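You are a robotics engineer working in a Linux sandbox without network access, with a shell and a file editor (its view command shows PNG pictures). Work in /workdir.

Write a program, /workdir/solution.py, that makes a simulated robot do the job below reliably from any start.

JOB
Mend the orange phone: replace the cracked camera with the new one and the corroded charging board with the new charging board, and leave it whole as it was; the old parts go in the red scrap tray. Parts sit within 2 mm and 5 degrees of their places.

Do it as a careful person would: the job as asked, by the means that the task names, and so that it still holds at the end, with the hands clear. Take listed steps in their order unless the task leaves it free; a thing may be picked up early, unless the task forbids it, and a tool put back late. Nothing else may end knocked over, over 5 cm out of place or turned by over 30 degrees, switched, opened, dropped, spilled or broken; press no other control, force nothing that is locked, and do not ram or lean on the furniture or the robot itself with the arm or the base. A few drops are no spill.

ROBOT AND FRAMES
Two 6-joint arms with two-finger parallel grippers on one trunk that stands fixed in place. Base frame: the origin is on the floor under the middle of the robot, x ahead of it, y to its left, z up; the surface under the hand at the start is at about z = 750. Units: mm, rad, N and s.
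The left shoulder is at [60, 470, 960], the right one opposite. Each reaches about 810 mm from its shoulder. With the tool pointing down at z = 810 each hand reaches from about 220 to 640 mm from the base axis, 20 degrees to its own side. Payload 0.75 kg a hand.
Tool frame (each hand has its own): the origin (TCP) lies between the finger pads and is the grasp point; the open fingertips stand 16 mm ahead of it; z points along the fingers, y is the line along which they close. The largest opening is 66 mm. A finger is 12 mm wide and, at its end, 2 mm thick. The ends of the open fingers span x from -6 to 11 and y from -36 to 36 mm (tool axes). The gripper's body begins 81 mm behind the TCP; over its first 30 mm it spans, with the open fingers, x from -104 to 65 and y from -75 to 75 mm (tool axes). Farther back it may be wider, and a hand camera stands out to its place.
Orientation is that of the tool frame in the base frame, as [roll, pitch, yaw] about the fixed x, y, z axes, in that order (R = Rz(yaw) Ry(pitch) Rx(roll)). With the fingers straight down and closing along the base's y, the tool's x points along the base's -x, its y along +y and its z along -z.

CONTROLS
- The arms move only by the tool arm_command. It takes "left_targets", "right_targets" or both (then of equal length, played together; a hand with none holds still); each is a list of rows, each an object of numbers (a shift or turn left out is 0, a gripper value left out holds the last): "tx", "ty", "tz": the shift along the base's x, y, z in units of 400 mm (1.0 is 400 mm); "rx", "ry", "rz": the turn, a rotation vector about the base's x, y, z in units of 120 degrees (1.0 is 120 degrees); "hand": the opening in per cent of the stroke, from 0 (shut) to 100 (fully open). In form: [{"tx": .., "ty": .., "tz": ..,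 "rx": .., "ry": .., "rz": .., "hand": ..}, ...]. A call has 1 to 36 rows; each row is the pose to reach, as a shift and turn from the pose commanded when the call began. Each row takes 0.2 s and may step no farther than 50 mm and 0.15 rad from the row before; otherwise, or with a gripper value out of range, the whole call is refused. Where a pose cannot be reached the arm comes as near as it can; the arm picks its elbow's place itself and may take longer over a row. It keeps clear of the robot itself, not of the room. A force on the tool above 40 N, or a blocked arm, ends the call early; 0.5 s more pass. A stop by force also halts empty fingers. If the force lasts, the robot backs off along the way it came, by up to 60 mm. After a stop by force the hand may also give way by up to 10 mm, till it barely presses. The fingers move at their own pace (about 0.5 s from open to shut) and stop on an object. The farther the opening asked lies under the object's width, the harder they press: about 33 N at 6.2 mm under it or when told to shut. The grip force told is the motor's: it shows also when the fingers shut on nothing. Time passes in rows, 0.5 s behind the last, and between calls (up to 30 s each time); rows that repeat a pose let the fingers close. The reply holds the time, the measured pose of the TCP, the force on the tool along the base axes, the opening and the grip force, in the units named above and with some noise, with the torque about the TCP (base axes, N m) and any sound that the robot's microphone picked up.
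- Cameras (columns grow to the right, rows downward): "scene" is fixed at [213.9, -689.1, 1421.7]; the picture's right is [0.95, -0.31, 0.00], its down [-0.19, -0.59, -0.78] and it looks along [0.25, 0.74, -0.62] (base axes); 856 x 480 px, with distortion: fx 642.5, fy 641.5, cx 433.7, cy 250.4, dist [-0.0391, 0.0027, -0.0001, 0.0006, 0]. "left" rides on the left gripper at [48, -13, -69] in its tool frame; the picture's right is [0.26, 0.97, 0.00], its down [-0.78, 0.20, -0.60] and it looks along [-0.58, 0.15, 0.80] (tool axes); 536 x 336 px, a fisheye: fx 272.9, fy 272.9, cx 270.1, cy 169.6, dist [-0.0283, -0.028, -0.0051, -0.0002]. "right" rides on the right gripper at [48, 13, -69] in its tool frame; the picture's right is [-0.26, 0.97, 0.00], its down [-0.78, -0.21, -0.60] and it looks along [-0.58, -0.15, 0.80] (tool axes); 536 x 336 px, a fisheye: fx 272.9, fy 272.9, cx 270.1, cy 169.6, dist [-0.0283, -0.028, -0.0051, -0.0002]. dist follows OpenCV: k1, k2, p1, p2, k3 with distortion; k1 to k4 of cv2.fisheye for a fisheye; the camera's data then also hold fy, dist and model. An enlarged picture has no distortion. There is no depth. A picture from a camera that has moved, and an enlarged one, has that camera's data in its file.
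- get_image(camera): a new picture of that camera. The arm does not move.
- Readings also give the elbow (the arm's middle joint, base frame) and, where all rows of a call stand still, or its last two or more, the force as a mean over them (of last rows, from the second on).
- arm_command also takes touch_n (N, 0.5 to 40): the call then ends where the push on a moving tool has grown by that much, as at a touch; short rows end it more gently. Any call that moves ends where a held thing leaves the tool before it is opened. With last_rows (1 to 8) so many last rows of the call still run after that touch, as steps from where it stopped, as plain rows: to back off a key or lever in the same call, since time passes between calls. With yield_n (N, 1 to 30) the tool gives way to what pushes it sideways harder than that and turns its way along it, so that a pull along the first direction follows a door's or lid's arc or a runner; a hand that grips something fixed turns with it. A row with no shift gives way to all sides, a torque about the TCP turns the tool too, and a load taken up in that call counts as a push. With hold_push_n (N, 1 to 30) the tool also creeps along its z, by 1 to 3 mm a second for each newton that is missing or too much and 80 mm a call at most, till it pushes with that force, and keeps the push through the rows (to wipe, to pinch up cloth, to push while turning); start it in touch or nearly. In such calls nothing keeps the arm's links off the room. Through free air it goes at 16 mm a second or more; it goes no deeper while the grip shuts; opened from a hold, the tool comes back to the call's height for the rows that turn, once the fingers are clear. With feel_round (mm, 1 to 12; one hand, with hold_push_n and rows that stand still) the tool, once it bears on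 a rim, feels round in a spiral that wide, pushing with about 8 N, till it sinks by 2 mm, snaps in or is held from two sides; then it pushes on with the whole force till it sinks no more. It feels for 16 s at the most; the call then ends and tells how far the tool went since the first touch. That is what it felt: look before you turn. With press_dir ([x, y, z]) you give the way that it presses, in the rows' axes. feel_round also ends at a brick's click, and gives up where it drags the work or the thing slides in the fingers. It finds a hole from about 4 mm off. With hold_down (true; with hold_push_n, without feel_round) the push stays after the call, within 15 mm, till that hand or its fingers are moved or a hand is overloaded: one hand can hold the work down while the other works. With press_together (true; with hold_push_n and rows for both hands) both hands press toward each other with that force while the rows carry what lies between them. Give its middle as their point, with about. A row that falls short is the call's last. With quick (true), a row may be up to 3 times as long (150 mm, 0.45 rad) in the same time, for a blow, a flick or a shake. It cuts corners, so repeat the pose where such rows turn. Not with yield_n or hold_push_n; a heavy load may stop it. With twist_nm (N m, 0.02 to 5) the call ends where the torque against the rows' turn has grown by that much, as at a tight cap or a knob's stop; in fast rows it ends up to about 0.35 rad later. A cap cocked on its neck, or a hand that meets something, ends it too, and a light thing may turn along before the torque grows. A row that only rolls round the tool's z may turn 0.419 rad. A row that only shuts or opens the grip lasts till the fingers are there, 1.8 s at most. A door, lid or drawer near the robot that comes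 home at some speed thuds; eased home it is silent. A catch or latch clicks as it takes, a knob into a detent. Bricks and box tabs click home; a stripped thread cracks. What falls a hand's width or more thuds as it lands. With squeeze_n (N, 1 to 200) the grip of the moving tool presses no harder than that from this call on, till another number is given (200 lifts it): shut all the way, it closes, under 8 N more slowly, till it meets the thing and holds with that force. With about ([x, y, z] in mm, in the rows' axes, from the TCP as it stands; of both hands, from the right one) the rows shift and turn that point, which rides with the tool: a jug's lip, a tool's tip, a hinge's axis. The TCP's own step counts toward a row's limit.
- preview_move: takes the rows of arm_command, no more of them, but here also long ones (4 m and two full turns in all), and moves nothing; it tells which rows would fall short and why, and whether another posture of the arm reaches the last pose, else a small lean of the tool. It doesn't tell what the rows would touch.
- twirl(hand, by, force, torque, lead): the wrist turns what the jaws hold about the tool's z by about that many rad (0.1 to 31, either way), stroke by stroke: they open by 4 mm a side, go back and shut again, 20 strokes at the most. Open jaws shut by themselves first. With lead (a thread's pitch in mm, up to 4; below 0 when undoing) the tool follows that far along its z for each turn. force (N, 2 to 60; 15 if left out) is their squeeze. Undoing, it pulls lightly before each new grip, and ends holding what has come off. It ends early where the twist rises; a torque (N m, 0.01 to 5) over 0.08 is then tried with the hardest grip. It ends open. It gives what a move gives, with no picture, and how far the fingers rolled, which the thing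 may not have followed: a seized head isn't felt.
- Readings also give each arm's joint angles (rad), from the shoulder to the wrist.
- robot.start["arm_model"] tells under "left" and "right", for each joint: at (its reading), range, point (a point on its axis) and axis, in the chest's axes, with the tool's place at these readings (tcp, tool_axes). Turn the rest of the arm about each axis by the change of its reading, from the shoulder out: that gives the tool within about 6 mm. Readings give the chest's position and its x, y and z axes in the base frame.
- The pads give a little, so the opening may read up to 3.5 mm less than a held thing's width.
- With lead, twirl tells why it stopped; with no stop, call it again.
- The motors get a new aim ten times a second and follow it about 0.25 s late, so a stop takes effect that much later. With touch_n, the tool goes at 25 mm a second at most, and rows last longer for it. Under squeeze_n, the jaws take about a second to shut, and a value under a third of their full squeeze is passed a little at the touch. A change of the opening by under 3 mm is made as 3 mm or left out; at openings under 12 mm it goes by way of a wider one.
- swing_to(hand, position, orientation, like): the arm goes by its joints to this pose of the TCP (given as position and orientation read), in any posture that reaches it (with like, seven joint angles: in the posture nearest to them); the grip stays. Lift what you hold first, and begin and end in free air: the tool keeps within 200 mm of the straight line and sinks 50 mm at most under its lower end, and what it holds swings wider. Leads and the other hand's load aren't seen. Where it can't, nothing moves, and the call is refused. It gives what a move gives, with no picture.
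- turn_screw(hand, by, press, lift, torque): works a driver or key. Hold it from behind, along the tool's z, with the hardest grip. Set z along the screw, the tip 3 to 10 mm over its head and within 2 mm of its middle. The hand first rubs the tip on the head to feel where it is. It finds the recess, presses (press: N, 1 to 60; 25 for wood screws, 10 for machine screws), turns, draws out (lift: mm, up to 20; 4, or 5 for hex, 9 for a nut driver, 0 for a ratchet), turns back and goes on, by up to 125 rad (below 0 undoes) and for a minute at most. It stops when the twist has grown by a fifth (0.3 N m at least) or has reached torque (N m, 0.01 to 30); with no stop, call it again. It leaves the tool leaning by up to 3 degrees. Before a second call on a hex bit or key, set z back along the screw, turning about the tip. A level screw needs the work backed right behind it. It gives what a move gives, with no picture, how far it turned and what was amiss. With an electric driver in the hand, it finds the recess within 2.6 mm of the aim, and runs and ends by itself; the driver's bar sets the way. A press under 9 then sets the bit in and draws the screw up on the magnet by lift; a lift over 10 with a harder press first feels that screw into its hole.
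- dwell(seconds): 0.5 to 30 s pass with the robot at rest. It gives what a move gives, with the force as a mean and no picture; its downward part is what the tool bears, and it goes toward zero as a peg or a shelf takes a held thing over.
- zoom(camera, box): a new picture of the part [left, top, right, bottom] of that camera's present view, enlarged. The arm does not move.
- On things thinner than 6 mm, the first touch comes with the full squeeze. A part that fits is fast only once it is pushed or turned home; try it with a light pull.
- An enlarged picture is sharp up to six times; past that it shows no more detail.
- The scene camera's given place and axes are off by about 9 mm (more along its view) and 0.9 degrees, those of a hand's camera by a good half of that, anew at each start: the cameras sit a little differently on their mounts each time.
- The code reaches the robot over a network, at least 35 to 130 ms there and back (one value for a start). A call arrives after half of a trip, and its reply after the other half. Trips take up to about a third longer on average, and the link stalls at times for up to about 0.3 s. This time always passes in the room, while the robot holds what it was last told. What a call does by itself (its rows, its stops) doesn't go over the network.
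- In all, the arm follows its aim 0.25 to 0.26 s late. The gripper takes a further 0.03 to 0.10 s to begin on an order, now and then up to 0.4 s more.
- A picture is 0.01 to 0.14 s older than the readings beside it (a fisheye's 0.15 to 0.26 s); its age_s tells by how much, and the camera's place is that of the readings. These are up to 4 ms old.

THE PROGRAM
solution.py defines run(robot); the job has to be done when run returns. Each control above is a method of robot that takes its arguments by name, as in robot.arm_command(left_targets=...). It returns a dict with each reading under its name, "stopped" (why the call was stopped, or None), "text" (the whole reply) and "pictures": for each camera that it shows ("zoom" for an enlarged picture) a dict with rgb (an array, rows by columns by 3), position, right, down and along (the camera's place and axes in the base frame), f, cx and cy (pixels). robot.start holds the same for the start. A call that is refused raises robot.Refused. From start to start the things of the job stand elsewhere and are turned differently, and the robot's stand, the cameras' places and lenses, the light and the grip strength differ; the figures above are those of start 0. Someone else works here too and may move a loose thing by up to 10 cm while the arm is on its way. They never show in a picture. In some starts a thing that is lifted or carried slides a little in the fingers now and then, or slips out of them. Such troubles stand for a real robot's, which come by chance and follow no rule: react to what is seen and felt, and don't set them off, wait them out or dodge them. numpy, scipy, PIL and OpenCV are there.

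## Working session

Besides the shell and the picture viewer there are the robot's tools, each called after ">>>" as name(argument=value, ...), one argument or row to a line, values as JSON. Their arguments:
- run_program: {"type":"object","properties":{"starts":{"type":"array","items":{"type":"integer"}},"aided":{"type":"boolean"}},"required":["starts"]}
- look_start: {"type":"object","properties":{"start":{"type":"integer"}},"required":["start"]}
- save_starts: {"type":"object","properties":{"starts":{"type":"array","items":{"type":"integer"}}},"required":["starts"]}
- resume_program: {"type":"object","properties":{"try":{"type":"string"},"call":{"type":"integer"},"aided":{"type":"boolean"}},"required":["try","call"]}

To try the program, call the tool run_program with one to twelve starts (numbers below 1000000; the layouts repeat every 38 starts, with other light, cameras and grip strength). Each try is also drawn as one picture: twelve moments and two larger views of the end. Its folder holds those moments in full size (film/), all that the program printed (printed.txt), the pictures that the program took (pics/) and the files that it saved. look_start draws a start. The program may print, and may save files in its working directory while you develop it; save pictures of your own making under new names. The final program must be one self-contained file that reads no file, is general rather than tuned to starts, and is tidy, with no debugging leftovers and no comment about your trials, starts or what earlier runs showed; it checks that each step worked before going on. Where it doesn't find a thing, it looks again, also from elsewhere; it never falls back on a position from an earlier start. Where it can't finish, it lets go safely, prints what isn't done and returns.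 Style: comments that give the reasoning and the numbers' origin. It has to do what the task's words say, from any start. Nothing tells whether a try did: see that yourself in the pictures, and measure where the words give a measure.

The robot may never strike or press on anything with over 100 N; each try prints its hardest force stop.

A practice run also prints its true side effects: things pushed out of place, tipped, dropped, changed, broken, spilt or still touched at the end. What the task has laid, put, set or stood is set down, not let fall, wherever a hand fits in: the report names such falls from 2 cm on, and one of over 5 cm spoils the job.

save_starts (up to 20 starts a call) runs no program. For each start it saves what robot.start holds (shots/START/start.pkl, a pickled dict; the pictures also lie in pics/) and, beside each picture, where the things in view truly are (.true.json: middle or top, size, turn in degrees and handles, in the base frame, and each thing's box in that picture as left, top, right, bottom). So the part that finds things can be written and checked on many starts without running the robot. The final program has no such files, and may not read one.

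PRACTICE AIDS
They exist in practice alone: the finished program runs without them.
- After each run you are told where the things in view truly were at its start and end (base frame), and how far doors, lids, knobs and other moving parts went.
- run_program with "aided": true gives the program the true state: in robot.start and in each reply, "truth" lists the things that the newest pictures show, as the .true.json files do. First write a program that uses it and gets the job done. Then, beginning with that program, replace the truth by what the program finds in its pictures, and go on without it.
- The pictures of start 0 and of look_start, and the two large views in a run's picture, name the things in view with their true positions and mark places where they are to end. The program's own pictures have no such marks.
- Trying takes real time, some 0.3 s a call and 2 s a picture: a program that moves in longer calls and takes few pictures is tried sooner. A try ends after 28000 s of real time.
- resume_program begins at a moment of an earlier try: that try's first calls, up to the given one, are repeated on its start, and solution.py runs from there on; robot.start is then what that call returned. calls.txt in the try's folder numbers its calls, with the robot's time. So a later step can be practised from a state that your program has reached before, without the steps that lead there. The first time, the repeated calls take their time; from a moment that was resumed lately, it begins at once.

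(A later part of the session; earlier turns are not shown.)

>>> run_program(
  starts=[4,11,12,13,15,16,17,18,19,3,0,9],
  aided=true,
)

```text
start 4: the program ran to its end; ended at 228 s after 117 calls; force stops 0; side effects: none; picture: runs/021_start4/film.png
truly, at the start (base frame, mm): phone chassis middle [450.0, -194.0, 782.0], turned -90.0 degrees; new camera middle [401.0, -49.0, 764.0], turned -90.0 degrees; new charging board middle [339.0, -49.0, 763.0], turned -90.0 degrees; phone back middle [450.0, -194.0, 786.0], turned -90.0 degrees; red scrap tray top [520.0, -49.0, 754.0], turned -90.0 degrees; cleaning caddy middle [450.0, 147.0, 761.0], turned -90.0 degrees; scrap tray middle [520.0, -49.0, 760.0], turned -90.0 degrees; battery cell middle [325.0, -455.0, 763.0], turned -90.0 degrees; battery cell middle [325.0, -489.0, 763.0], turned -90.0 degrees; contact plate middle [440.0, -500.0, 762.0], turned -90.0 degrees; battery cell middle [325.0, -523.0, 763.0], turned -90.0 degrees; cell spacer middle [545.0, -500.0, 760.0], turned -90.0 degrees; leaflet middle [712.0, -216.0, 883.0], turned -88.0 degrees; battery cell middle [325.0, -557.0, 763.0], turned -90.0 degrees; battery cell middle [325.0, -591.0, 763.0], turned -90.0 degrees; battery cell middle [325.0, -625.0, 763.0], turned -90.0 degrees
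truly, at the end (base frame, mm): phone chassis middle [450.0, -194.0, 782.0], turned -90.0 degrees; new camera middle [401.0, -49.0, 764.0], turned -90.0 degrees; new charging board middle [339.0, -49.0, 763.0], turned -90.0 degrees; mainboard cover middle [496.0, -194.0, 786.0], turned -90.0 degrees; speaker housing middle [399.0, -194.0, 786.0], turned -90.0 degrees; slim battery middle [445.0, -194.0, 786.0], turned -90.0 degrees; phone back middle [450.0, -242.0, 772.0], turned -90.0 degrees; cracked camera middle [501.0, -177.0, 786.0], turned -90.0 degrees; corroded charging board middle [428.0, -194.0, 785.0], turned -90.0 degrees; red scrap tray top [520.0, -49.0, 754.0], turned -90.0 degrees; battery cell middle [325.0, -455.0, 763.0], turned -90.0 degrees; polishing cloth middle [437.0, 439.0, 769.0], its own corners [[398.0, 439.0, 751.0], [456.0, 363.0, 751.0], [380.0, 464.0, 776.0], [455.0, 559.0, 751.0]], 23% lying open; battery cell middle [325.0, -489.0, 763.0], turned -90.0 degrees; battery cell middle [325.0, -523.0, 763.0], turned -90.0 degrees; cleaning caddy middle [450.0, 147.0, 761.0], turned -90.0 degrees; contact plate middle [440.0, -500.0, 762.0], turned -90.0 degrees
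Trying again: dropped on purpose
Stopped: there is no way to get hold of the phone back and put it aside. Not done: phone back aside; battery aside; speaker housing aside; mainboard cover aside; cracked camera in the scrap tray; new camera in the phone; corroded charging board in the scrap tray; new charging board in the phone; mainboard cover in the phone; speaker housing in the phone; battery in the phone; phone back in the phone

start 11: the program ran to its end; ended at 453 s after 273 calls; force stops 0; side effects: none; picture: runs/021_start11/film.png
truly, at the start (base frame, mm): phone chassis middle [450.0, -144.0, 782.0], turned -90.0 degrees; new camera middle [401.0, 1.0, 764.0], turned -90.0 degrees; new charging board middle [338.0, 0.0, 763.0], turned -87.0 degrees; phone back middle [450.0, -144.0, 786.0], turned -90.0 degrees; cracked camera middle [501.0, -127.0, 786.0], turned -90.0 degrees; red scrap tray top [520.0, 1.0, 754.0], turned -90.0 degrees; contact plate middle [440.0, -450.0, 762.0], turned -90.0 degrees; battery cell middle [325.0, -405.0, 763.0], turned -90.0 degrees; battery cell middle [325.0, -439.0, 763.0], turned -90.0 degrees; cell spacer middle [545.0, -450.0, 760.0], turned -90.0 degrees; battery cell middle [325.0, -473.0, 763.0], turned -90.0 degrees; battery cell middle [325.0, -507.0, 763.0], turned -90.0 degrees; battery cell middle [325.0, -541.0, 763.0], turned -90.0 degrees; cleaning caddy middle [450.0, 197.0, 761.0], turned -90.0 degrees; scrap tray middle [520.0, 1.0, 760.0], turned -90.0 degrees; battery cell middle [325.0, -575.0, 763.0], turned -90.0 degrees
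truly, at the end (base frame, mm): phone chassis middle [450.0, -144.0, 782.0], turned -90.0 degrees; new camera middle [401.0, 1.0, 764.0], turned -90.0 degrees; new charging board middle [338.0, 0.0, 763.0], turned -87.0 degrees; mainboard cover middle [330.0, -130.0, 753.0], turned -90.0 degrees; speaker housing middle [359.0, -295.0, 753.0], turned -61.0 degrees; slim battery middle [313.0, -220.0, 752.0], turned -60.0 degrees; phone back middle [450.0, -251.0, 753.0], turned -89.0 degrees; corroded charging board middle [428.0, -144.0, 785.0], turned -90.0 degrees; red scrap tray top [520.0, 1.0, 754.0], turned -90.0 degrees; battery cell middle [325.0, -405.0, 763.0], turned -90.0 degrees; battery cell middle [325.0, -439.0, 763.0], turned -90.0 degrees; battery cell middle [325.0, -473.0, 763.0], turned -90.0 degrees; cleaning caddy middle [450.0, 197.0, 761.0], turned -90.0 degrees; contact plate middle [440.0, -450.0, 762.0], turned -90.0 degrees; battery cell middle [325.0, -507.0, 763.0], turned -90.0 degrees; polishing cloth middle [437.0, 489.0, 769.0], its own corners [[398.0, 489.0, 751.0], [456.0, 413.0, 751.0], [380.0, 514.0, 776.0], [455.0, 609.0, 751.0]], 23% lying open
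Trying again: dropped on purpose
Trying again: dropped on purpose
Stopped: there is no way to get hold of the cracked camera and put it down on the way. Not done: cracked camera in the scrap tray; new camera in the phone; corroded charging board in the scrap tray; new charging board in the phone; mainboard cover in the phone; speaker housing in the phone; battery in the phone; phone back in the phone

start 12: the program ran to its end; ended at 550 s after 361 calls; force stops 0; side effects: none; picture: runs/021_start12/film.png
truly, at the start (base frame, mm): phone chassis middle [500.0, -144.0, 782.0], turned -90.0 degrees; new camera middle [451.0, 1.0, 764.0], turned -90.0 degrees; new charging board middle [389.0, 1.0, 763.0], turned -90.0 degrees; phone back middle [500.0, -144.0, 786.0], turned -90.0 degrees; cracked camera middle [551.0, -127.0, 786.0], turned -90.0 degrees; red scrap tray top [570.0, 1.0, 754.0], turned -90.0 degrees; battery cell middle [375.0, -405.0, 763.0], turned -90.0 degrees; battery cell middle [375.0, -439.0, 763.0], turned -90.0 degrees; cleaning caddy middle [500.0, 197.0, 761.0], turned -90.0 degrees; battery cell middle [375.0, -473.0, 763.0], turned -90.0 degrees; scrap tray middle [570.0, 1.0, 760.0], turned -90.0 degrees; contact plate middle [490.0, -450.0, 762.0], turned -90.0 degrees; battery cell middle [375.0, -507.0, 763.0], turned -90.0 degrees; battery cell middle [375.0, -541.0, 763.0], turned -90.0 degrees; battery cell middle [375.0, -575.0, 763.0], turned -90.0 degrees; cell spacer middle [595.0, -450.0, 760.0], turned -90.0 degrees
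truly, at the end (base frame, mm): phone chassis middle [500.0, -144.0, 782.0], turned -90.0 degrees; new camera middle [551.0, -127.0, 786.0], turned -90.0 degrees; new charging board middle [389.0, 1.0, 763.0], turned -90.0 degrees; mainboard cover middle [381.0, -117.0, 753.0], turned -89.0 degrees; speaker housing middle [396.0, -279.0, 753.0], turned -90.0 degrees; slim battery middle [364.0, -204.0, 752.0], turned -60.0 degrees; phone back middle [499.0, -250.0, 753.0], turned -90.0 degrees; cracked camera middle [536.0, -17.0, 757.0], turned -45.0 degrees; corroded charging board middle [562.0, -2.0, 758.0], turned -118.0 degrees; red scrap tray top [570.0, 1.0, 754.0], turned -90.0 degrees; battery cell middle [375.0, -405.0, 763.0], turned -90.0 degrees; battery cell middle [375.0, -439.0, 763.0], turned -90.0 degrees; battery cell middle [375.0, -473.0, 763.0], turned -90.0 degrees; battery cell middle [375.0, -507.0, 763.0], turned -90.0 degrees; contact plate middle [490.0, -450.0, 762.0], turned -90.0 degrees; cleaning caddy middle [500.0, 197.0, 761.0], turned -90.0 degrees
Trying again: dropped on purpose
Trying again: stopped in row 15 (right hand): the held thing left the tool; the commanded pose is now the measured one
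Trying again: dropped on purpose
Stopped: there is no way to get hold of the corroded charging board and put it down on the way. Not done: corroded charging board in the scrap tray; new charging board in the phone; mainboard cover in the phone; speaker housing in the phone; battery in the phone; phone back in the phone

start 13: the program ran to its end; ended at 1032 s after 695 calls; force stops 1, the hardest at 40 N; side effects: none; picture: runs/021_start13/film.png
truly, at the start (base frame, mm): phone chassis middle [500.0, -144.0, 782.0], turned -90.0 degrees; new camera middle [451.0, 1.0, 764.0], turned -90.0 degrees; new charging board middle [389.0, 1.0, 763.0], turned -90.0 degrees; phone back middle [500.0, -144.0, 786.0], turned -90.0 degrees; cracked camera middle [551.0, -127.0, 786.0], turned -90.0 degrees; red scrap tray top [570.0, 1.0, 754.0], turned -90.0 degrees; battery cell middle [375.0, -405.0, 763.0], turned -90.0 degrees; battery cell middle [375.0, -439.0, 763.0], turned -90.0 degrees; battery cell middle [375.0, -473.0, 763.0], turned -90.0 degrees; contact plate middle [490.0, -450.0, 762.0], turned -90.0 degrees; battery cell middle [375.0, -507.0, 763.0], turned -90.0 degrees; battery cell middle [375.0, -541.0, 763.0], turned -90.0 degrees; cell spacer middle [595.0, -450.0, 760.0], turned -90.0 degrees; battery cell middle [375.0, -575.0, 763.0], turned -90.0 degrees; power bank foot middle [515.0, -615.0, 762.0], turned -90.0 degrees; cleaning caddy middle [500.0, 197.0, 761.0], turned -90.0 degrees
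truly, at the end (base frame, mm): phone chassis middle [500.0, -144.0, 782.0], turned -90.0 degrees; new camera middle [551.0, -127.0, 786.0], turned -90.0 degrees; new charging board middle [478.0, -144.0, 785.0], turned -90.0 degrees; mainboard cover middle [546.0, -144.0, 786.0], turned -90.0 degrees; phone back middle [500.0, -144.0, 786.0], turned -90.0 degrees; cracked camera middle [538.0, -18.0, 757.0], turned -60.0 degrees; corroded charging board middle [565.0, -7.0, 756.0], turned -135.0 degrees; red scrap tray top [570.0, 1.0, 754.0], turned -90.0 degrees; battery cell middle [375.0, -405.0, 763.0], turned -90.0 degrees; battery cell middle [375.0, -439.0, 763.0], turned -90.0 degrees; battery cell middle [375.0, -473.0, 763.0], turned -90.0 degrees; battery cell middle [375.0, -507.0, 763.0], turned -90.0 degrees; cleaning caddy middle [500.0, 197.0, 761.0], turned -90.0 degrees; contact plate middle [490.0, -450.0, 762.0], turned -90.0 degrees; battery cell middle [375.0, -541.0, 763.0], turned -90.0 degrees; polishing cloth middle [487.0, 489.0, 769.0], its own corners [[448.0, 489.0, 751.0], [506.0, 413.0, 751.0], [430.0, 514.0, 776.0], [505.0, 609.0, 751.0]], 23% lying open
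Trying again: dropped on purpose
Trying again: dropped on purpose
Trying again: dropped on purpose
Trying again: stopped in row 2 (right hand): the force on the tool passed its limit at 40 N (the readings are from after the stop); the commanded pose is now the measured one
Trying again: the corroded charging board has come to rest on something
Trying again: dropped on purpose
Trying again: dropped on purpose
The phone is mended.

start 15: the program ran to its end; ended at 680 s after 364 calls; force stops 0; side effects: none; picture: runs/021_start15/film.png
truly, at the start (base frame, mm): phone chassis middle [450.0, -94.0, 782.0], turned -90.0 degrees; new camera middle [401.0, 51.0, 764.0], turned -90.0 degrees; new charging board middle [339.0, 51.0, 763.0], turned -90.0 degrees; phone back middle [450.0, -94.0, 786.0], turned -90.0 degrees; red scrap tray top [520.0, 51.0, 754.0], turned -90.0 degrees; battery cell middle [325.0, -355.0, 763.0], turned -90.0 degrees; cleaning caddy middle [450.0, 247.0, 761.0], turned -90.0 degrees; scrap tray middle [520.0, 51.0, 760.0], turned -90.0 degrees; battery cell middle [325.0, -389.0, 763.0], turned -90.0 degrees; battery cell middle [325.0, -423.0, 763.0], turned -90.0 degrees; contact plate middle [440.0, -400.0, 762.0], turned -90.0 degrees; battery cell middle [325.0, -457.0, 763.0], turned -90.0 degrees; cell spacer middle [545.0, -400.0, 760.0], turned -90.0 degrees; battery cell middle [325.0, -491.0, 763.0], turned -90.0 degrees
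truly, at the end (base frame, mm): phone chassis middle [450.0, -94.0, 782.0], turned -90.0 degrees; new camera middle [494.0, -59.0, 761.0], turned 96.0 degrees; new charging board middle [339.0, 51.0, 763.0], turned -90.0 degrees; mainboard cover middle [481.0, -260.0, 753.0], turned 0.0 degrees; speaker housing middle [406.0, -259.0, 753.0], turned 0.0 degrees; slim battery middle [284.0, -172.0, 752.0], turned -91.0 degrees; phone back middle [450.0, -199.0, 753.0], turned -90.0 degrees; cracked camera middle [491.0, 41.0, 757.0], turned -45.0 degrees; corroded charging board middle [428.0, -94.0, 785.0], turned -90.0 degrees; red scrap tray top [520.0, 51.0, 754.0], turned -90.0 degrees; battery cell middle [325.0, -355.0, 763.0], turned -90.0 degrees; battery cell middle [325.0, -389.0, 763.0], turned -90.0 degrees; battery cell middle [325.0, -423.0, 763.0], turned -90.0 degrees; battery cell middle [325.0, -457.0, 763.0], turned -90.0 degrees; contact plate middle [440.0, -400.0, 762.0], turned -90.0 degrees; cleaning caddy middle [450.0, 247.0, 761.0], turned -90.0 degrees
Trying again: dropped on purpose
Trying again: dropped on purpose
Trying again: the cracked camera has come to rest on something
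Trying again: dropped on purpose
Stopped: there is no way to get hold of the new camera and put it down on the way. Not done: new camera in the phone; corroded charging board in the scrap tray; new charging board in the phone; mainboard cover in the phone; speaker housing in the phone; battery in the phone; phone back in the phone

start 16: the program ran to its end; ended at 675 s after 413 calls; force stops 0; side effects: none; picture: runs/021_start16/film.png
truly, at the start (base frame, mm): phone chassis middle [450.0, -94.0, 782.0], turned -90.0 degrees; new camera middle [401.0, 51.0, 764.0], turned -90.0 degrees; new charging board middle [339.0, 51.0, 763.0], turned -90.0 degrees; phone back middle [450.0, -94.0, 786.0], turned -90.0 degrees; cracked camera middle [501.0, -77.0, 786.0], turned -90.0 degrees; red scrap tray top [520.0, 51.0, 754.0], turned -90.0 degrees; battery cell middle [325.0, -355.0, 763.0], turned -90.0 degrees; battery cell middle [325.0, -389.0, 763.0], turned -90.0 degrees; contact plate middle [440.0, -400.0, 762.0], turned -90.0 degrees; battery cell middle [325.0, -423.0, 763.0], turned -90.0 degrees; battery cell middle [325.0, -457.0, 763.0], turned -90.0 degrees; scrap tray middle [520.0, 51.0, 760.0], turned -90.0 degrees; cell spacer middle [545.0, -400.0, 760.0], turned -90.0 degrees; battery cell middle [325.0, -491.0, 763.0], turned -90.0 degrees; cleaning caddy middle [450.0, 247.0, 761.0], turned -90.0 degrees; battery cell middle [325.0, -525.0, 763.0], turned -90.0 degrees
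truly, at the end (base frame, mm): phone chassis middle [450.0, -94.0, 782.0], turned -90.0 degrees; new camera middle [501.0, -77.0, 786.0], turned -90.0 degrees; new charging board middle [339.0, 51.0, 763.0], turned -90.0 degrees; mainboard cover middle [329.0, -110.0, 753.0], turned -90.0 degrees; speaker housing middle [299.0, -245.0, 753.0], turned -60.0 degrees; slim battery middle [352.0, -188.0, 752.0], turned -89.0 degrees; phone back middle [452.0, -200.0, 753.0], turned -91.0 degrees; cracked camera middle [494.0, 34.0, 757.0], turned -45.0 degrees; corroded charging board middle [535.0, 46.0, 756.0], turned -135.0 degrees; red scrap tray top [520.0, 51.0, 754.0], turned -90.0 degrees; scrap tray middle [520.0, 51.0, 760.0], turned -90.0 degrees; cleaning caddy middle [450.0, 247.0, 761.0], turned -90.0 degrees; leaflet middle [772.0, -9.0, 883.0], turned -103.0 degrees; battery cell middle [325.0, -355.0, 763.0], turned -90.0 degrees; battery cell middle [325.0, -389.0, 763.0], turned -90.0 degrees; battery cell middle [325.0, -423.0, 763.0], turned -90.0 degrees
Trying again: dropped on purpose
Trying again: dropped on purpose
Trying again: dropped on purpose
Trying again: stopped in row 12 (right hand): the held thing left the tool; the commanded pose is now the measured one
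Trying again: dropped on purpose
Trying again: a place is out of the arm's reach
Trying again: a place is out of the arm's reach
Trying again: a place is out of the arm's reach
Trying again: a place is out of the arm's reach
Trying again: a place is out of the arm's reach
Trying again: a place is out of the arm's reach
Trying again: a place is out of the arm's reach
Trying again: a place is out of the arm's reach
Trying again: a place is out of the arm's reach
Trying again: a place is out of the arm's reach
Trying again: a place is out of the arm's reach
Trying again: a place is out of the arm's reach
Trying again: a place is out of the arm's reach
Trying again: a place is out of the arm's reach
Trying again: a place is out of the arm's reach
Trying again: a place is out of the arm's reach
Stopped: the new charging board could not be put in the phone. Not done: new charging board in the phone; mainboard cover in the phone; speaker housing in the phone; battery in the phone; phone back in the phone
While withdrawing: a place is out of the arm's reach
While withdrawing: a place is out of the arm's reach
While withdrawing: a place is out of the arm's reach

start 17: the program ran to its end; ended at 794 s after 533 calls; force stops 0; side effects: none; picture: runs/021_start17/film.png
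truly, at the start (base frame, mm): phone chassis middle [450.0, -94.0, 782.0], turned -90.0 degrees; new camera middle [401.0, 51.0, 764.0], turned -90.0 degrees; new charging board middle [339.0, 51.0, 763.0], turned -90.0 degrees; phone back middle [450.0, -94.0, 786.0], turned -90.0 degrees; red scrap tray top [483.0, 50.0, 754.0], turned 10.0 degrees; battery cell middle [325.0, -355.0, 763.0], turned -90.0 degrees; scrap tray middle [483.0, 50.0, 760.0], turned 10.0 degrees; battery cell middle [325.0, -389.0, 763.0], turned -90.0 degrees; contact plate middle [440.0, -400.0, 762.0], turned -90.0 degrees; cleaning caddy middle [450.0, 247.0, 761.0], turned -90.0 degrees; battery cell middle [325.0, -423.0, 763.0], turned -90.0 degrees; cell spacer middle [545.0, -400.0, 760.0], turned -90.0 degrees; battery cell middle [325.0, -457.0, 763.0], turned -90.0 degrees; battery cell middle [325.0, -491.0, 763.0], turned -90.0 degrees; battery cell middle [325.0, -525.0, 763.0], turned -90.0 degrees; power bank foot middle [465.0, -565.0, 762.0], turned -90.0 degrees
truly, at the end (base frame, mm): phone chassis middle [450.0, -94.0, 782.0], turned -90.0 degrees; new camera middle [501.0, -77.0, 786.0], turned -90.0 degrees; new charging board middle [428.0, -94.0, 785.0], turned -91.0 degrees; mainboard cover middle [496.0, -94.0, 786.0], turned -90.0 degrees; phone back middle [450.0, -94.0, 786.0], turned -90.0 degrees; cracked camera middle [473.0, 7.0, 757.0], turned -49.0 degrees; corroded charging board middle [489.0, 60.0, 756.0], turned -30.0 degrees; red scrap tray top [483.0, 50.0, 754.0], turned 10.0 degrees; battery cell middle [325.0, -355.0, 763.0], turned -90.0 degrees; battery cell middle [325.0, -389.0, 763.0], turned -90.0 degrees; battery cell middle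 [325.0, -423.0, 763.0], turned -90.0 degrees; battery cell middle [325.0, -457.0, 763.0], turned -90.0 degrees; contact plate middle [440.0, -400.0, 762.0], turned -90.0 degrees; cleaning caddy middle [450.0, 247.0, 761.0], turned -90.0 degrees; battery cell middle [325.0, -491.0, 763.0], turned -90.0 degrees; battery cell middle [325.0, -525.0, 763.0], turned -90.0 degrees
Trying again: dropped on purpose
Trying again: dropped on purpose
The phone is mended.

start 18: the program ran to its end; ended at 324 s after 189 calls; force stops 0; side effects: none; picture: runs/021_start18/film.png
truly, at the start (base frame, mm): phone chassis middle [450.0, -94.0, 782.0], turned -90.0 degrees; new camera middle [401.0, 51.0, 764.0], turned -90.0 degrees; new charging board middle [339.0, 51.0, 763.0], turned -90.0 degrees; phone back middle [450.0, -94.0, 786.0], turned -90.0 degrees; red scrap tray top [501.0, 53.0, 754.0], turned -66.0 degrees; battery cell middle [325.0, -355.0, 763.0], turned -90.0 degrees; battery cell middle [325.0, -389.0, 763.0], turned -90.0 degrees; battery cell middle [325.0, -423.0, 763.0], turned -90.0 degrees; scrap tray middle [501.0, 53.0, 760.0], turned -66.0 degrees; cleaning caddy middle [450.0, 247.0, 761.0], turned -90.0 degrees; contact plate middle [440.0, -400.0, 762.0], turned -90.0 degrees; battery cell middle [325.0, -457.0, 763.0], turned -90.0 degrees; battery cell middle [325.0, -491.0, 763.0], turned -90.0 degrees; cell spacer middle [545.0, -400.0, 760.0], turned -90.0 degrees
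truly, at the end (base frame, mm): phone chassis middle [450.0, -94.0, 782.0], turned -90.0 degrees; new camera middle [401.0, 51.0, 764.0], turned -90.0 degrees; new charging board middle [339.0, 51.0, 763.0], turned -90.0 degrees; mainboard cover middle [480.0, -259.0, 753.0], turned 0.0 degrees; speaker housing middle [329.0, -138.0, 753.0], turned -61.0 degrees; slim battery middle [328.0, -215.0, 752.0], turned -90.0 degrees; phone back middle [450.0, -199.0, 753.0], turned -90.0 degrees; cracked camera middle [497.0, -52.0, 761.0], turned -83.0 degrees; corroded charging board middle [428.0, -94.0, 785.0], turned -90.0 degrees; red scrap tray top [501.0, 53.0, 754.0], turned -66.0 degrees; battery cell middle [325.0, -355.0, 763.0], turned -90.0 degrees; battery cell middle [325.0, -389.0, 763.0], turned -90.0 degrees; battery cell middle [325.0, -423.0, 763.0], turned -90.0 degrees; battery cell middle [325.0, -457.0, 763.0], turned -90.0 degrees; contact plate middle [440.0, -400.0, 762.0], turned -90.0 degrees; cleaning caddy middle [450.0, 247.0, 761.0], turned -90.0 degrees
Trying again: dropped on purpose
Stopped: there is no way to get hold of the cracked camera and put it down on the way. Not done: cracked camera in the scrap tray; new camera in the phone; corroded charging board in the scrap tray; new charging board in the phone; mainboard cover in the phone; speaker housing in the phone; battery in the phone; phone back in the phone

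start 19: the program ran to its end; ended at 581 s after 329 calls; force stops 0; side effects: none; picture: runs/021_start19/film.png
truly, at the start (base frame, mm): phone chassis middle [450.0, -94.0, 782.0], turned -90.0 degrees; new camera middle [401.0, 51.0, 764.0], turned -90.0 degrees; new charging board middle [336.0, 50.0, 763.0], turned -89.0 degrees; phone back middle [450.0, -94.0, 786.0], turned -90.0 degrees; cracked camera middle [501.0, -77.0, 786.0], turned -90.0 degrees; red scrap tray top [498.0, 35.0, 754.0], turned -165.0 degrees; battery cell middle [325.0, -355.0, 763.0], turned -90.0 degrees; contact plate middle [440.0, -400.0, 762.0], turned -90.0 degrees; battery cell middle [325.0, -389.0, 763.0], turned -90.0 degrees; scrap tray middle [498.0, 35.0, 760.0], turned -165.0 degrees; battery cell middle [325.0, -423.0, 763.0], turned -90.0 degrees; cell spacer middle [545.0, -400.0, 760.0], turned -90.0 degrees; battery cell middle [325.0, -457.0, 763.0], turned -90.0 degrees; cleaning caddy middle [450.0, 247.0, 761.0], turned -90.0 degrees; battery cell middle [325.0, -491.0, 763.0], turned -90.0 degrees; battery cell middle [325.0, -525.0, 763.0], turned -90.0 degrees
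truly, at the end (base frame, mm): phone chassis middle [450.0, -94.0, 782.0], turned -90.0 degrees; new camera middle [488.0, -59.0, 761.0], turned 90.0 degrees; new charging board middle [336.0, 50.0, 763.0], turned -89.0 degrees; mainboard cover middle [480.0, -260.0, 753.0], turned 1.0 degrees; speaker housing middle [330.0, -139.0, 753.0], turned -60.0 degrees; slim battery middle [329.0, -215.0, 752.0], turned -90.0 degrees; phone back middle [451.0, -199.0, 753.0], turned -90.0 degrees; cracked camera middle [479.0, -3.0, 757.0], turned -60.0 degrees; corroded charging board middle [428.0, -94.0, 785.0], turned -90.0 degrees; red scrap tray top [498.0, 35.0, 754.0], turned -165.0 degrees; battery cell middle [325.0, -355.0, 763.0], turned -90.0 degrees; battery cell middle [325.0, -389.0, 763.0], turned -90.0 degrees; battery cell middle [325.0, -423.0, 763.0], turned -90.0 degrees; battery cell middle [325.0, -457.0, 763.0], turned -90.0 degrees; contact plate middle [440.0, -400.0, 762.0], turned -90.0 degrees; cleaning caddy middle [450.0, 247.0, 761.0], turned -90.0 degrees
Trying again: dropped on purpose
Trying again: dropped on purpose
Trying again: dropped on purpose
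Stopped: there is no way to get hold of the new camera and put it down on the way. Not done: new camera in the phone; corroded charging board in the scrap tray; new charging board in the phone; mainboard cover in the phone; speaker housing in the phone; battery in the phone; phone back in the phone

start 3: the program ran to its end; ended at 779 s after 484 calls; force stops 0; side effects: none; picture: runs/021_start3/film.png
truly, at the start (base frame, mm): phone chassis middle [500.0, -94.0, 782.0], turned -90.0 degrees; new camera middle [451.0, 51.0, 764.0], turned -90.0 degrees; new charging board middle [389.0, 51.0, 763.0], turned -90.0 degrees; phone back middle [500.0, -94.0, 786.0], turned -90.0 degrees; red scrap tray top [590.0, 43.0, 754.0], turned -172.0 degrees; cleaning caddy middle [500.0, 247.0, 761.0], turned -90.0 degrees; scrap tray middle [590.0, 43.0, 760.0], turned -172.0 degrees; battery cell middle [375.0, -355.0, 763.0], turned -90.0 degrees; battery cell middle [375.0, -389.0, 763.0], turned -90.0 degrees; battery cell middle [375.0, -423.0, 763.0], turned -90.0 degrees; contact plate middle [490.0, -400.0, 762.0], turned -90.0 degrees; battery cell middle [375.0, -457.0, 763.0], turned -90.0 degrees; battery cell middle [375.0, -491.0, 763.0], turned -90.0 degrees
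truly, at the end (base frame, mm): phone chassis middle [500.0, -94.0, 782.0], turned -90.0 degrees; new camera middle [551.0, -77.0, 786.0], turned -91.0 degrees; new charging board middle [389.0, 51.0, 763.0], turned -90.0 degrees; mainboard cover middle [350.0, -124.0, 753.0], turned -90.0 degrees; speaker housing middle [400.0, -114.0, 753.0], turned -90.0 degrees; slim battery middle [378.0, -201.0, 752.0], turned -90.0 degrees; phone back middle [500.0, -199.0, 753.0], turned -90.0 degrees; cracked camera middle [570.0, 64.0, 757.0], turned -119.0 degrees; corroded charging board middle [512.0, 1.0, 762.0], turned -117.0 degrees; red scrap tray top [590.0, 43.0, 754.0], turned -172.0 degrees; battery cell middle [375.0, -355.0, 763.0], turned -90.0 degrees; battery cell middle [375.0, -389.0, 763.0], turned -90.0 degrees; battery cell middle [375.0, -423.0, 763.0], turned -90.0 degrees; battery cell middle [375.0, -457.0, 763.0], turned -90.0 degrees; battery cell middle [375.0, -491.0, 763.0], turned -90.0 degrees; contact plate middle [490.0, -400.0, 762.0], turned -90.0 degrees
Trying again: dropped on purpose
Trying again: dropped on purpose
Trying again: dropped on purpose
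Trying again: stopped in row 7 (right hand): the held thing left the tool; the commanded pose is now the measured one
Trying again: stopped in row 15 (left hand): the held thing left the tool; the commanded pose is now the measured one
Stopped: there is no way to get hold of the corroded charging board and put it down on the way. Not done: corroded charging board in the scrap tray; new charging board in the phone; mainboard cover in the phone; speaker housing in the phone; battery in the phone; phone back in the phone

start 0: the program ran to its end; ended at 907 s after 601 calls; force stops 0; side effects: none; picture: runs/021_start0/film.png
truly, at the start (base frame, mm): phone chassis middle [450.0, -94.0, 782.0], turned -90.0 degrees; new camera middle [401.0, 51.0, 764.0], turned -90.0 degrees; new charging board middle [339.0, 51.0, 763.0], turned -90.0 degrees; phone back middle [450.0, -94.0, 786.0], turned -90.0 degrees; red scrap tray top [520.0, 51.0, 754.0], turned -90.0 degrees; scrap tray middle [520.0, 51.0, 760.0], turned -90.0 degrees; cleaning caddy middle [450.0, 247.0, 761.0], turned -90.0 degrees; battery cell middle [325.0, -355.0, 763.0], turned -90.0 degrees; battery cell middle [325.0, -389.0, 763.0], turned -90.0 degrees; battery cell middle [325.0, -423.0, 763.0], turned -90.0 degrees; leaflet middle [707.0, -112.0, 883.0], turned -86.0 degrees; contact plate middle [440.0, -400.0, 762.0], turned -90.0 degrees; battery cell middle [325.0, -457.0, 763.0], turned -90.0 degrees
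truly, at the end (base frame, mm): phone chassis middle [450.0, -94.0, 782.0], turned -90.0 degrees; new camera middle [501.0, -77.0, 786.0], turned -91.0 degrees; new charging board middle [428.0, -94.0, 785.0], turned -90.0 degrees; mainboard cover middle [496.0, -94.0, 786.0], turned -90.0 degrees; speaker housing middle [399.0, -94.0, 786.0], turned -90.0 degrees; slim battery middle [445.0, -94.0, 786.0], turned -90.0 degrees; phone back middle [449.0, -168.0, 758.0], turned -89.0 degrees; cracked camera middle [492.0, 34.0, 757.0], turned -45.0 degrees; corroded charging board middle [536.0, 46.0, 756.0], turned -135.0 degrees; red scrap tray top [520.0, 51.0, 754.0], turned -90.0 degrees; battery cell middle [325.0, -355.0, 763.0], turned -90.0 degrees; battery cell middle [325.0, -389.0, 763.0], turned -90.0 degrees; battery cell middle [325.0, -423.0, 763.0], turned -90.0 degrees; battery cell middle [325.0, -457.0, 763.0], turned -90.0 degrees; contact plate middle [440.0, -400.0, 762.0], turned -90.0 degrees; cleaning caddy middle [450.0, 247.0, 761.0], turned -90.0 degrees
Trying again: dropped on purpose
Trying again: the fingers have missed the new charging board
Trying again: dropped on purpose
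Trying again: dropped on purpose
Stopped: there is no way to get hold of the phone back and put it down on the way. Not done: phone back in the phone

start 9: the program ran to its end; ended at 942 s after 645 calls; force stops 0; side effects: none; picture: runs/021_start9/film.png
truly, at the start (base frame, mm): phone chassis middle [450.0, -94.0, 782.0], turned -90.0 degrees; new camera middle [401.0, 51.0, 764.0], turned -90.0 degrees; new charging board middle [339.0, 51.0, 763.0], turned -90.0 degrees; phone back middle [450.0, -94.0, 786.0], turned -90.0 degrees; cracked camera middle [501.0, -77.0, 786.0], turned -90.0 degrees; red scrap tray top [520.0, 51.0, 754.0], turned -90.0 degrees; scrap tray middle [520.0, 51.0, 760.0], turned -90.0 degrees; cleaning caddy middle [450.0, 247.0, 761.0], turned -90.0 degrees; battery cell middle [325.0, -355.0, 763.0], turned -90.0 degrees; battery cell middle [325.0, -389.0, 763.0], turned -90.0 degrees; battery cell middle [325.0, -423.0, 763.0], turned -90.0 degrees; contact plate middle [440.0, -400.0, 762.0], turned -90.0 degrees; battery cell middle [325.0, -457.0, 763.0], turned -90.0 degrees
truly, at the end (base frame, mm): phone chassis middle [450.0, -94.0, 782.0], turned -90.0 degrees; new camera middle [501.0, -77.0, 786.0], turned -91.0 degrees; new charging board middle [428.0, -94.0, 785.0], turned -90.0 degrees; mainboard cover middle [496.0, -94.0, 786.0], turned -90.0 degrees; phone back middle [450.0, -94.0, 786.0], turned -91.0 degrees; cracked camera middle [491.0, 32.0, 757.0], turned -45.0 degrees; corroded charging board middle [530.0, 47.0, 756.0], turned -135.0 degrees; red scrap tray top [520.0, 51.0, 754.0], turned -90.0 degrees; battery cell middle [325.0, -355.0, 763.0], turned -90.0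 degrees; battery cell middle [325.0, -389.0, 763.0], turned -90.0 degrees; battery cell middle [325.0, -423.0, 763.0], turned -90.0 degrees; battery cell middle [325.0, -457.0, 763.0], turned -90.0 degrees; cleaning caddy middle [450.0, 247.0, 761.0], turned -90.0 degrees; contact plate middle [440.0, -400.0, 762.0], turned -90.0 degrees; battery cell middle [325.0, -491.0, 763.0], turned -90.0 degrees; battery cell middle [325.0, -525.0, 763.0], turned -90.0 degrees
Trying again: dropped on purpose
Trying again: dropped on purpose
Trying again: dropped on purpose
The phone is mended.
```

```bash
cd /workdir; for s in 4 11 12 13 15 16 17 18 19 3 0 9; do echo "== $s"; grep -E "DROP|left the tool|inspected|STOPPED|TRUTH moved" runs/021_start$s/out.txt | awk '/DROP|MISHAP.*left the tool/{f=1} f' | grep -v TEXT | cut -c1-150 | sed 's/MISHAP stopped in row/SLIP/; s/(.* hand): the held.*//' ; done
```

```text
== 4
[73] DROP phone back [  1.03 -58.16  46.62]
[85] inspected phone back [  1.59 -61.5   44.49] yaw 0.6 tilt 1.6 |true [  0. -48.   0.] 0 38 0.32
[100] inspected phone back [ -8.06 -56.32  34.12] yaw -0.2 tilt 6.2 |true [  0. -48.   0.] 0 38 0.33
[106] inspected phone back [ -8.05 -56.24  33.91] yaw -0.4 tilt 6.5 |true [  0. -48.   0.] 0 38 0.33
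[115] inspected phone back [ -0.05 -46.09  19.18] yaw 0.0 tilt 38.0 |true [  0. -48.   0.] 0 38 0.84
[115] STOPPED there is no way to get hold of the phone back and put it aside
== 11
[126] DROP speaker housing [-59.79 -34.64  46.92]
[138] inspected speaker housing [-83.56 -45.64   3.73] yaw 32.5 tilt 16.8 |true [-84. -46.   0.] 32 18 0.86
[215] DROP cracked camera [46.89 27.37 46.28]
[227] inspected cracked camera [47.42 27.25 46.66] yaw -0.1 tilt 6.6 |true [22. 36.  8.] 162 180 0.28
[238] inspected cracked camera [ 49.47 -88.2    3.79] yaw 131.2 tilt 6.5 |true [22. 36.  8.] 162 180 0.30
[246] inspected cracked camera [ 48.02 -87.65   6.21] yaw -99.1 tilt 3.4 |true [22. 36.  8.] 162 180 0.26
[255] inspected cracked camera [ 32.98 -22.02  31.13] yaw 179.4 tilt 1.6 |true [22. 36.  8.] 162 180 0.46
[261] inspected cracked camera [ 33.07 -21.99  31.07] yaw 179.4 tilt 1.3 |true [22. 36.  8.] 162 180 0.46
[271] inspected cracked camera [50.54 16.88 29.81] yaw 90.3 tilt 3.3 off [-0.46 -0.12 -2.89] |true [22. 36.  8.] 162 180 0.68
[271] STOPPED there is no way to get hold of the cracked camera and put it down on the way
== 12
[148] DROP mainboard cover [-20.44  12.59  44.94]
[160] inspected mainboard cover [-20.45  12.55  34.29] yaw 0.2 tilt 1.3 |true [-21.  13.  34.] 0 1 0.97
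[308] SLIP 15 
[318] inspected corroded charging board [-111.62   58.81    5.06] yaw 0.0 tilt 11.3 |true [-112.   59.    0.] 0 12 0.91
[350] DROP corroded charging board [ 64.69 140.25  29.61]
[359] inspected corroded charging board [ 80.47 132.1    5.94] yaw 151.9 tilt 4.7 |true [ 62. 142.   4.] -28 5 0.47
[359] STOPPED there is no way to get hold of the corroded charging board and put it down on the way
== 13
[181] DROP cracked camera [40.66 92.71 35.24]
[193] inspected cracked camera [48.5  81.05  0.09] yaw 82.3 tilt 1.4 |true [49. 81.  0.] 82 0 0.97
[246] DROP new camera [14.69 60.98 33.8 ]
[258] inspected new camera [13.75 60.81 -0.07] yaw -90.3 tilt 0.6 |true [14. 61.  0.] 0 0 0.96
[282] DROP new camera [18.22 52.97 38.74]
[294] inspected new camera [18.29 66.69 -0.12] yaw -89.9 tilt 0.7 |true [18. 67.  0.] 0 0 0.97
[418] inspected corroded charging board [ 64.52 136.99   4.08] yaw -44.8 tilt 0.2 |true [ 65. 137.   4.] -45 0 0.90
[447] DROP new charging board [-75.72  85.95  30.16]
[459] inspected new charging board [-76.13  88.33   1.8 ] yaw 0.7 tilt 5.6 |true [-76.  89.   0.] 1 4 0.88
[516] DROP mainboard cover [-117.88   31.6    23.78]
[530] inspected mainboard cover [-118.01   31.55   -0.21] yaw -0.0 tilt 0.7 |true [-118.   32.    0.] 0 0 0.93
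== 15
[125] DROP speaker housing [-49.58 -33.57  45.51]
[137] inspected speaker housing [-61.41 -57.77   7.48] yaw 52.7 tilt 3.0 |true [-62. -58.   6.] 53 2 0.82
[140]    TRUTH moved slim battery [329.0, -214.0, 752.0] -> [284.0, -172.0, 752.0] -91.0 0
[187] DROP mainboard cover [46.64 -0.06 48.24]
[199] inspected mainboard cover [46.11 -0.08 34.71] yaw 0.0 tilt 0.5 off [ 0.11 -0.08  1.61] |true [46.  0. 34.] 0 0 0.81
[280] inspected cracked camera [ 41.35 134.41   3.74] yaw 45.4 tilt 1.2 |true [ 41. 135.   4.] 45 0 0.93
[298] DROP new camera [42.13 27.62 42.12]
[310] inspected new camera [43.96 34.91  8.13] yaw 6.3 tilt 2.0 |true [44. 35.  8.] 186 180 0.63
[330] inspected new camera [ 51.83 -87.44   1.56] yaw 172.4 tilt 18.1 |true [44. 35.  8.] 186 180 0.37
[337] inspected new camera [ 57.08 -16.31  33.36] yaw -64.2 tilt 50.0 |true [44. 35.  8.] 186 180 0.42
[346] inspected new camera [-33.99 -33.62  31.56] yaw -145.8 tilt 55.2 |true [44. 35.  8.] 186 180 0.42
[353] inspected new camera [50.11 24.71 37.03] yaw -117.6 tilt 37.5 off [-0.89  7.71  4.33] |true [44. 35.  8.] 186 180 0.27
[362] inspected new camera [-46.96  24.79  28.11] yaw -0.2 tilt 9.5 |true [44. 35.  8.] 186 180 0.71
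[362] STOPPED there is no way to get hold of the new camera and put it down on the way
== 16
[96] DROP battery [-95.38 -93.74  29.29]
[108] inspected battery [-97.59 -93.8   -0.32] yaw 0.9 tilt 0.8 |true [-98. -94.   0.] 1 0 0.96
[151] DROP mainboard cover [14.27 -2.92 44.61]
[163] inspected mainboard cover [14.5  -2.89 34.39] yaw -0.2 tilt 0.5 |true [15. -3. 34.] 0 0 0.98
[238] DROP new camera [44.77 26.   43.21]
[250] inspected new camera [44.53 25.87 33.76] yaw -0.3 tilt 0.9 off [-6.47  8.87  1.06] |true [44. 26. 34.] 0 0 0.93
[299] SLIP 12 
[309] inspected corroded charging board [-66.73  42.38  16.34] yaw -2.8 tilt 24.8 |true [-68.  43.   0.] -3 25 0.91
[337] DROP corroded charging board [ 38.42 144.45  30.28]
[349] inspected corroded charging board [ 38.25 144.51  12.83] yaw -0.2 tilt 13.0 |true [ 38. 145.   4.] 0 13 0.77
[413] STOPPED the new charging board could not be put in the phone
== 17
[179] DROP cracked camera [ 22.14 100.83  31.81]
[191] inspected cracked camera [22.31 99.99  4.38] yaw 40.7 tilt 1.6 |true [ 23. 101.   4.] 41 0 0.84
[208] DROP new camera [ 1.29 81.93 31.87]
[220] inspected new camera [ 0.9  81.63 19.9 ] yaw -0.2 tilt 1.2 |true [ 1. 82. 20.] 0 0 0.90
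== 18
[175] DROP cracked camera [46.31 41.34 44.92]
[187] inspected cracked camera [46.76 41.7   7.61] yaw 7.4 tilt 1.2 |true [47. 42.  8.] 7 0 0.92
[187] STOPPED there is no way to get hold of the cracked camera and put it down on the way
== 19
[67] DROP phone back [-0.22  0.25 46.47]
[79] inspected phone back [-0.17 -0.2  33.53] yaw -0.1 tilt 0.8 off [-0.17 -0.2   0.43] |true [ 0.  0. 34.] 0 0 0.88
[176] DROP mainboard cover [45.65 -7.58 45.81]
[188] inspected mainboard cover [45.94 -7.52 35.82] yaw 3.9 tilt 5.5 off [-0.06 -7.52  2.72] |true [46. -8. 33.] 4 6 0.85
[271] DROP new camera [37.61 35.58 42.86]
[283] inspected new camera [39.8  33.15 39.3 ] yaw 0.2 tilt 1.5 |true [38. 35.  8.] 180 180 0.28
[294] inspected new camera [23.76 79.13 19.39] yaw 118.2 tilt 5.9 |true [38. 35.  8.] 180 180 0.34
[302] inspected new camera [23.26 80.33 16.53] yaw -148.1 tilt 5.7 |true [38. 35.  8.] 180 180 0.31
[316] inspected new camera [23.12 75.49 23.57] yaw -61.3 tilt 4.5 |true [38. 35.  8.] 180 180 0.29
[327] inspected new camera [29.52 90.5   3.62] yaw 30.8 tilt 1.8 |true [38. 35.  8.] 180 180 0.86
[327] STOPPED there is no way to get hold of the new camera and put it down on the way
== 3
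[134] DROP speaker housing [-99.49 -21.39  30.21]
[146] inspected speaker housing [-99.64 -21.32   0.06] yaw 0.1 tilt 0.7 |true [-100.  -21.    0.] 0 0 0.81
[165] DROP mainboard cover [-44.29 -13.58  45.67]
[177] inspected mainboard cover [-44.1  -13.72  35.8 ] yaw -1.2 tilt 5.3 |true [-44. -14.  34.] -1 5 0.94
[193] DROP mainboard cover [-87.07 -20.91  45.08]
[205] inspected mainboard cover [-87.75 -20.59   7.32] yaw -1.6 tilt 5.7 |true [-88. -21.   5.] -2 7 0.92
[405] SLIP 7 
[415] inspected corroded charging board [-29.89  10.18  34.58] yaw -0.2 tilt 1.5 off [-8.04 10.18  1.78] |true [-30.  10.  34.] 0 1 0.74
[472] SLIP 15 
[482] inspected corroded charging board [11.29 86.62 -1.42] yaw -33.2 tilt 12.1 |true [12. 95.  0.] -27 15 0.47
[482] STOPPED there is no way to get hold of the corroded charging board and put it down on the way
== 0
[72] DROP phone back [ -2.31 -76.13  35.15]
[84] inspected phone back [ -1.86 -77.24  27.97] yaw 1.9 tilt 3.7 |true [ -1. -73.   0.] 3 8 0.35
[93] inspected phone back [ -0.31 -72.53   3.92] yaw 2.7 tilt 9.4 |true [ -1. -73.   0.] 3 8 0.89
[371]    TRUTH moved new charging board [339.0, 51.0, 763.0] -> [340.0, 62.0, 763.0] -95.0 0
[375] inspected new charging board [-109.58  155.93   11.16] yaw -4.9 tilt 0.5 |true [-110.  156.   11.] -5 0 0.92
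[428] DROP mainboard cover [23.56 -5.27 46.59]
[440] inspected mainboard cover [23.31 -4.8  34.18] yaw -0.1 tilt 0.5 |true [23. -5. 34.] 0 0 0.94
[578] DROP phone back [ -1.03 -72.73  41.19]
[590] inspected phone back [ -3.92 -66.61  35.16] yaw 0.3 tilt 8.9 |true [ -1. -74.   0.] 1 8 0.40
[599] inspected phone back [ -0.83 -73.65   3.59] yaw 0.7 tilt 9.8 |true [ -1. -74.   0.] 1 8 0.88
[599] STOPPED there is no way to get hold of the phone back and put it down on the way
== 9
[146] DROP mainboard cover [ 45.82 -16.11  46.93]
[158] inspected mainboard cover [ 48.53 -19.15  34.6 ] yaw 9.6 tilt 6.4 |true [ 49. -19.  31.] 9 6 0.87
[232] DROP new camera [-27.38 118.14  27.05]
[246] inspected new camera [ -2.07 117.65  -0.13] yaw -176.9 tilt 1.2 |true [ -2. 118.   0.] 3 0 0.94
[380] DROP new charging board [-33.01  19.54  43.18]
[392] inspected new charging board [-33.16  19.91  34.62] yaw -0.1 tilt 1.6 |true [-33.  20.  34.] 0 1 0.89
```

```bash
cd /workdir; wc -l src/*.py dev/*.py; ls runs | tail -30
```

```text
    98 src/a_head.py
   208 src/c_vision.py
   206 src/c_wshapes.py
    93 src/c_xmodel.py
   265 src/d_arm.py
   123 src/e_hand.py
   619 src/f_job.py
    29 dev/an1.py
    96 dev/ba.py
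    24 dev/ba2.py
    44 dev/base.py
    11 dev/build.py
    62 dev/common.py
    62 dev/common_old.py
    19 dev/drops.py
     4 dev/ed.py
    55 dev/fingerba.py
    82 dev/harness.py
    69 dev/harness_old.py
    25 dev/kin.py
  1612 dev/lib.py
    11 dev/mont.py
    69 dev/off.py
    14 dev/plot.py
    25 dev/replay.py
    33 dev/sag.py
    14 dev/spec.py
     8 dev/sum4.py
    12 dev/sum6.py
    17 dev/t.py
    85 dev/vis.py
    24 dev/x1.py
    16 dev/x2.py
    12 dev/x3.py
    44 dev/x4.py
    14 dev/x5.py
    54 dev/x6.py
  4258 total
017_start11
017_start12
017_start3
017_start7
018_start11
019_start0
019_start1
019_start10
019_start13
019_start14
019_start2
019_start3
019_start5
019_start6
019_start7
019_start8
019_start9
020_start3
021_start0
021_start11
021_start12
021_start13
021_start15
021_start16
021_start17
021_start18
021_start19
021_start3
021_start4
021_start9
```

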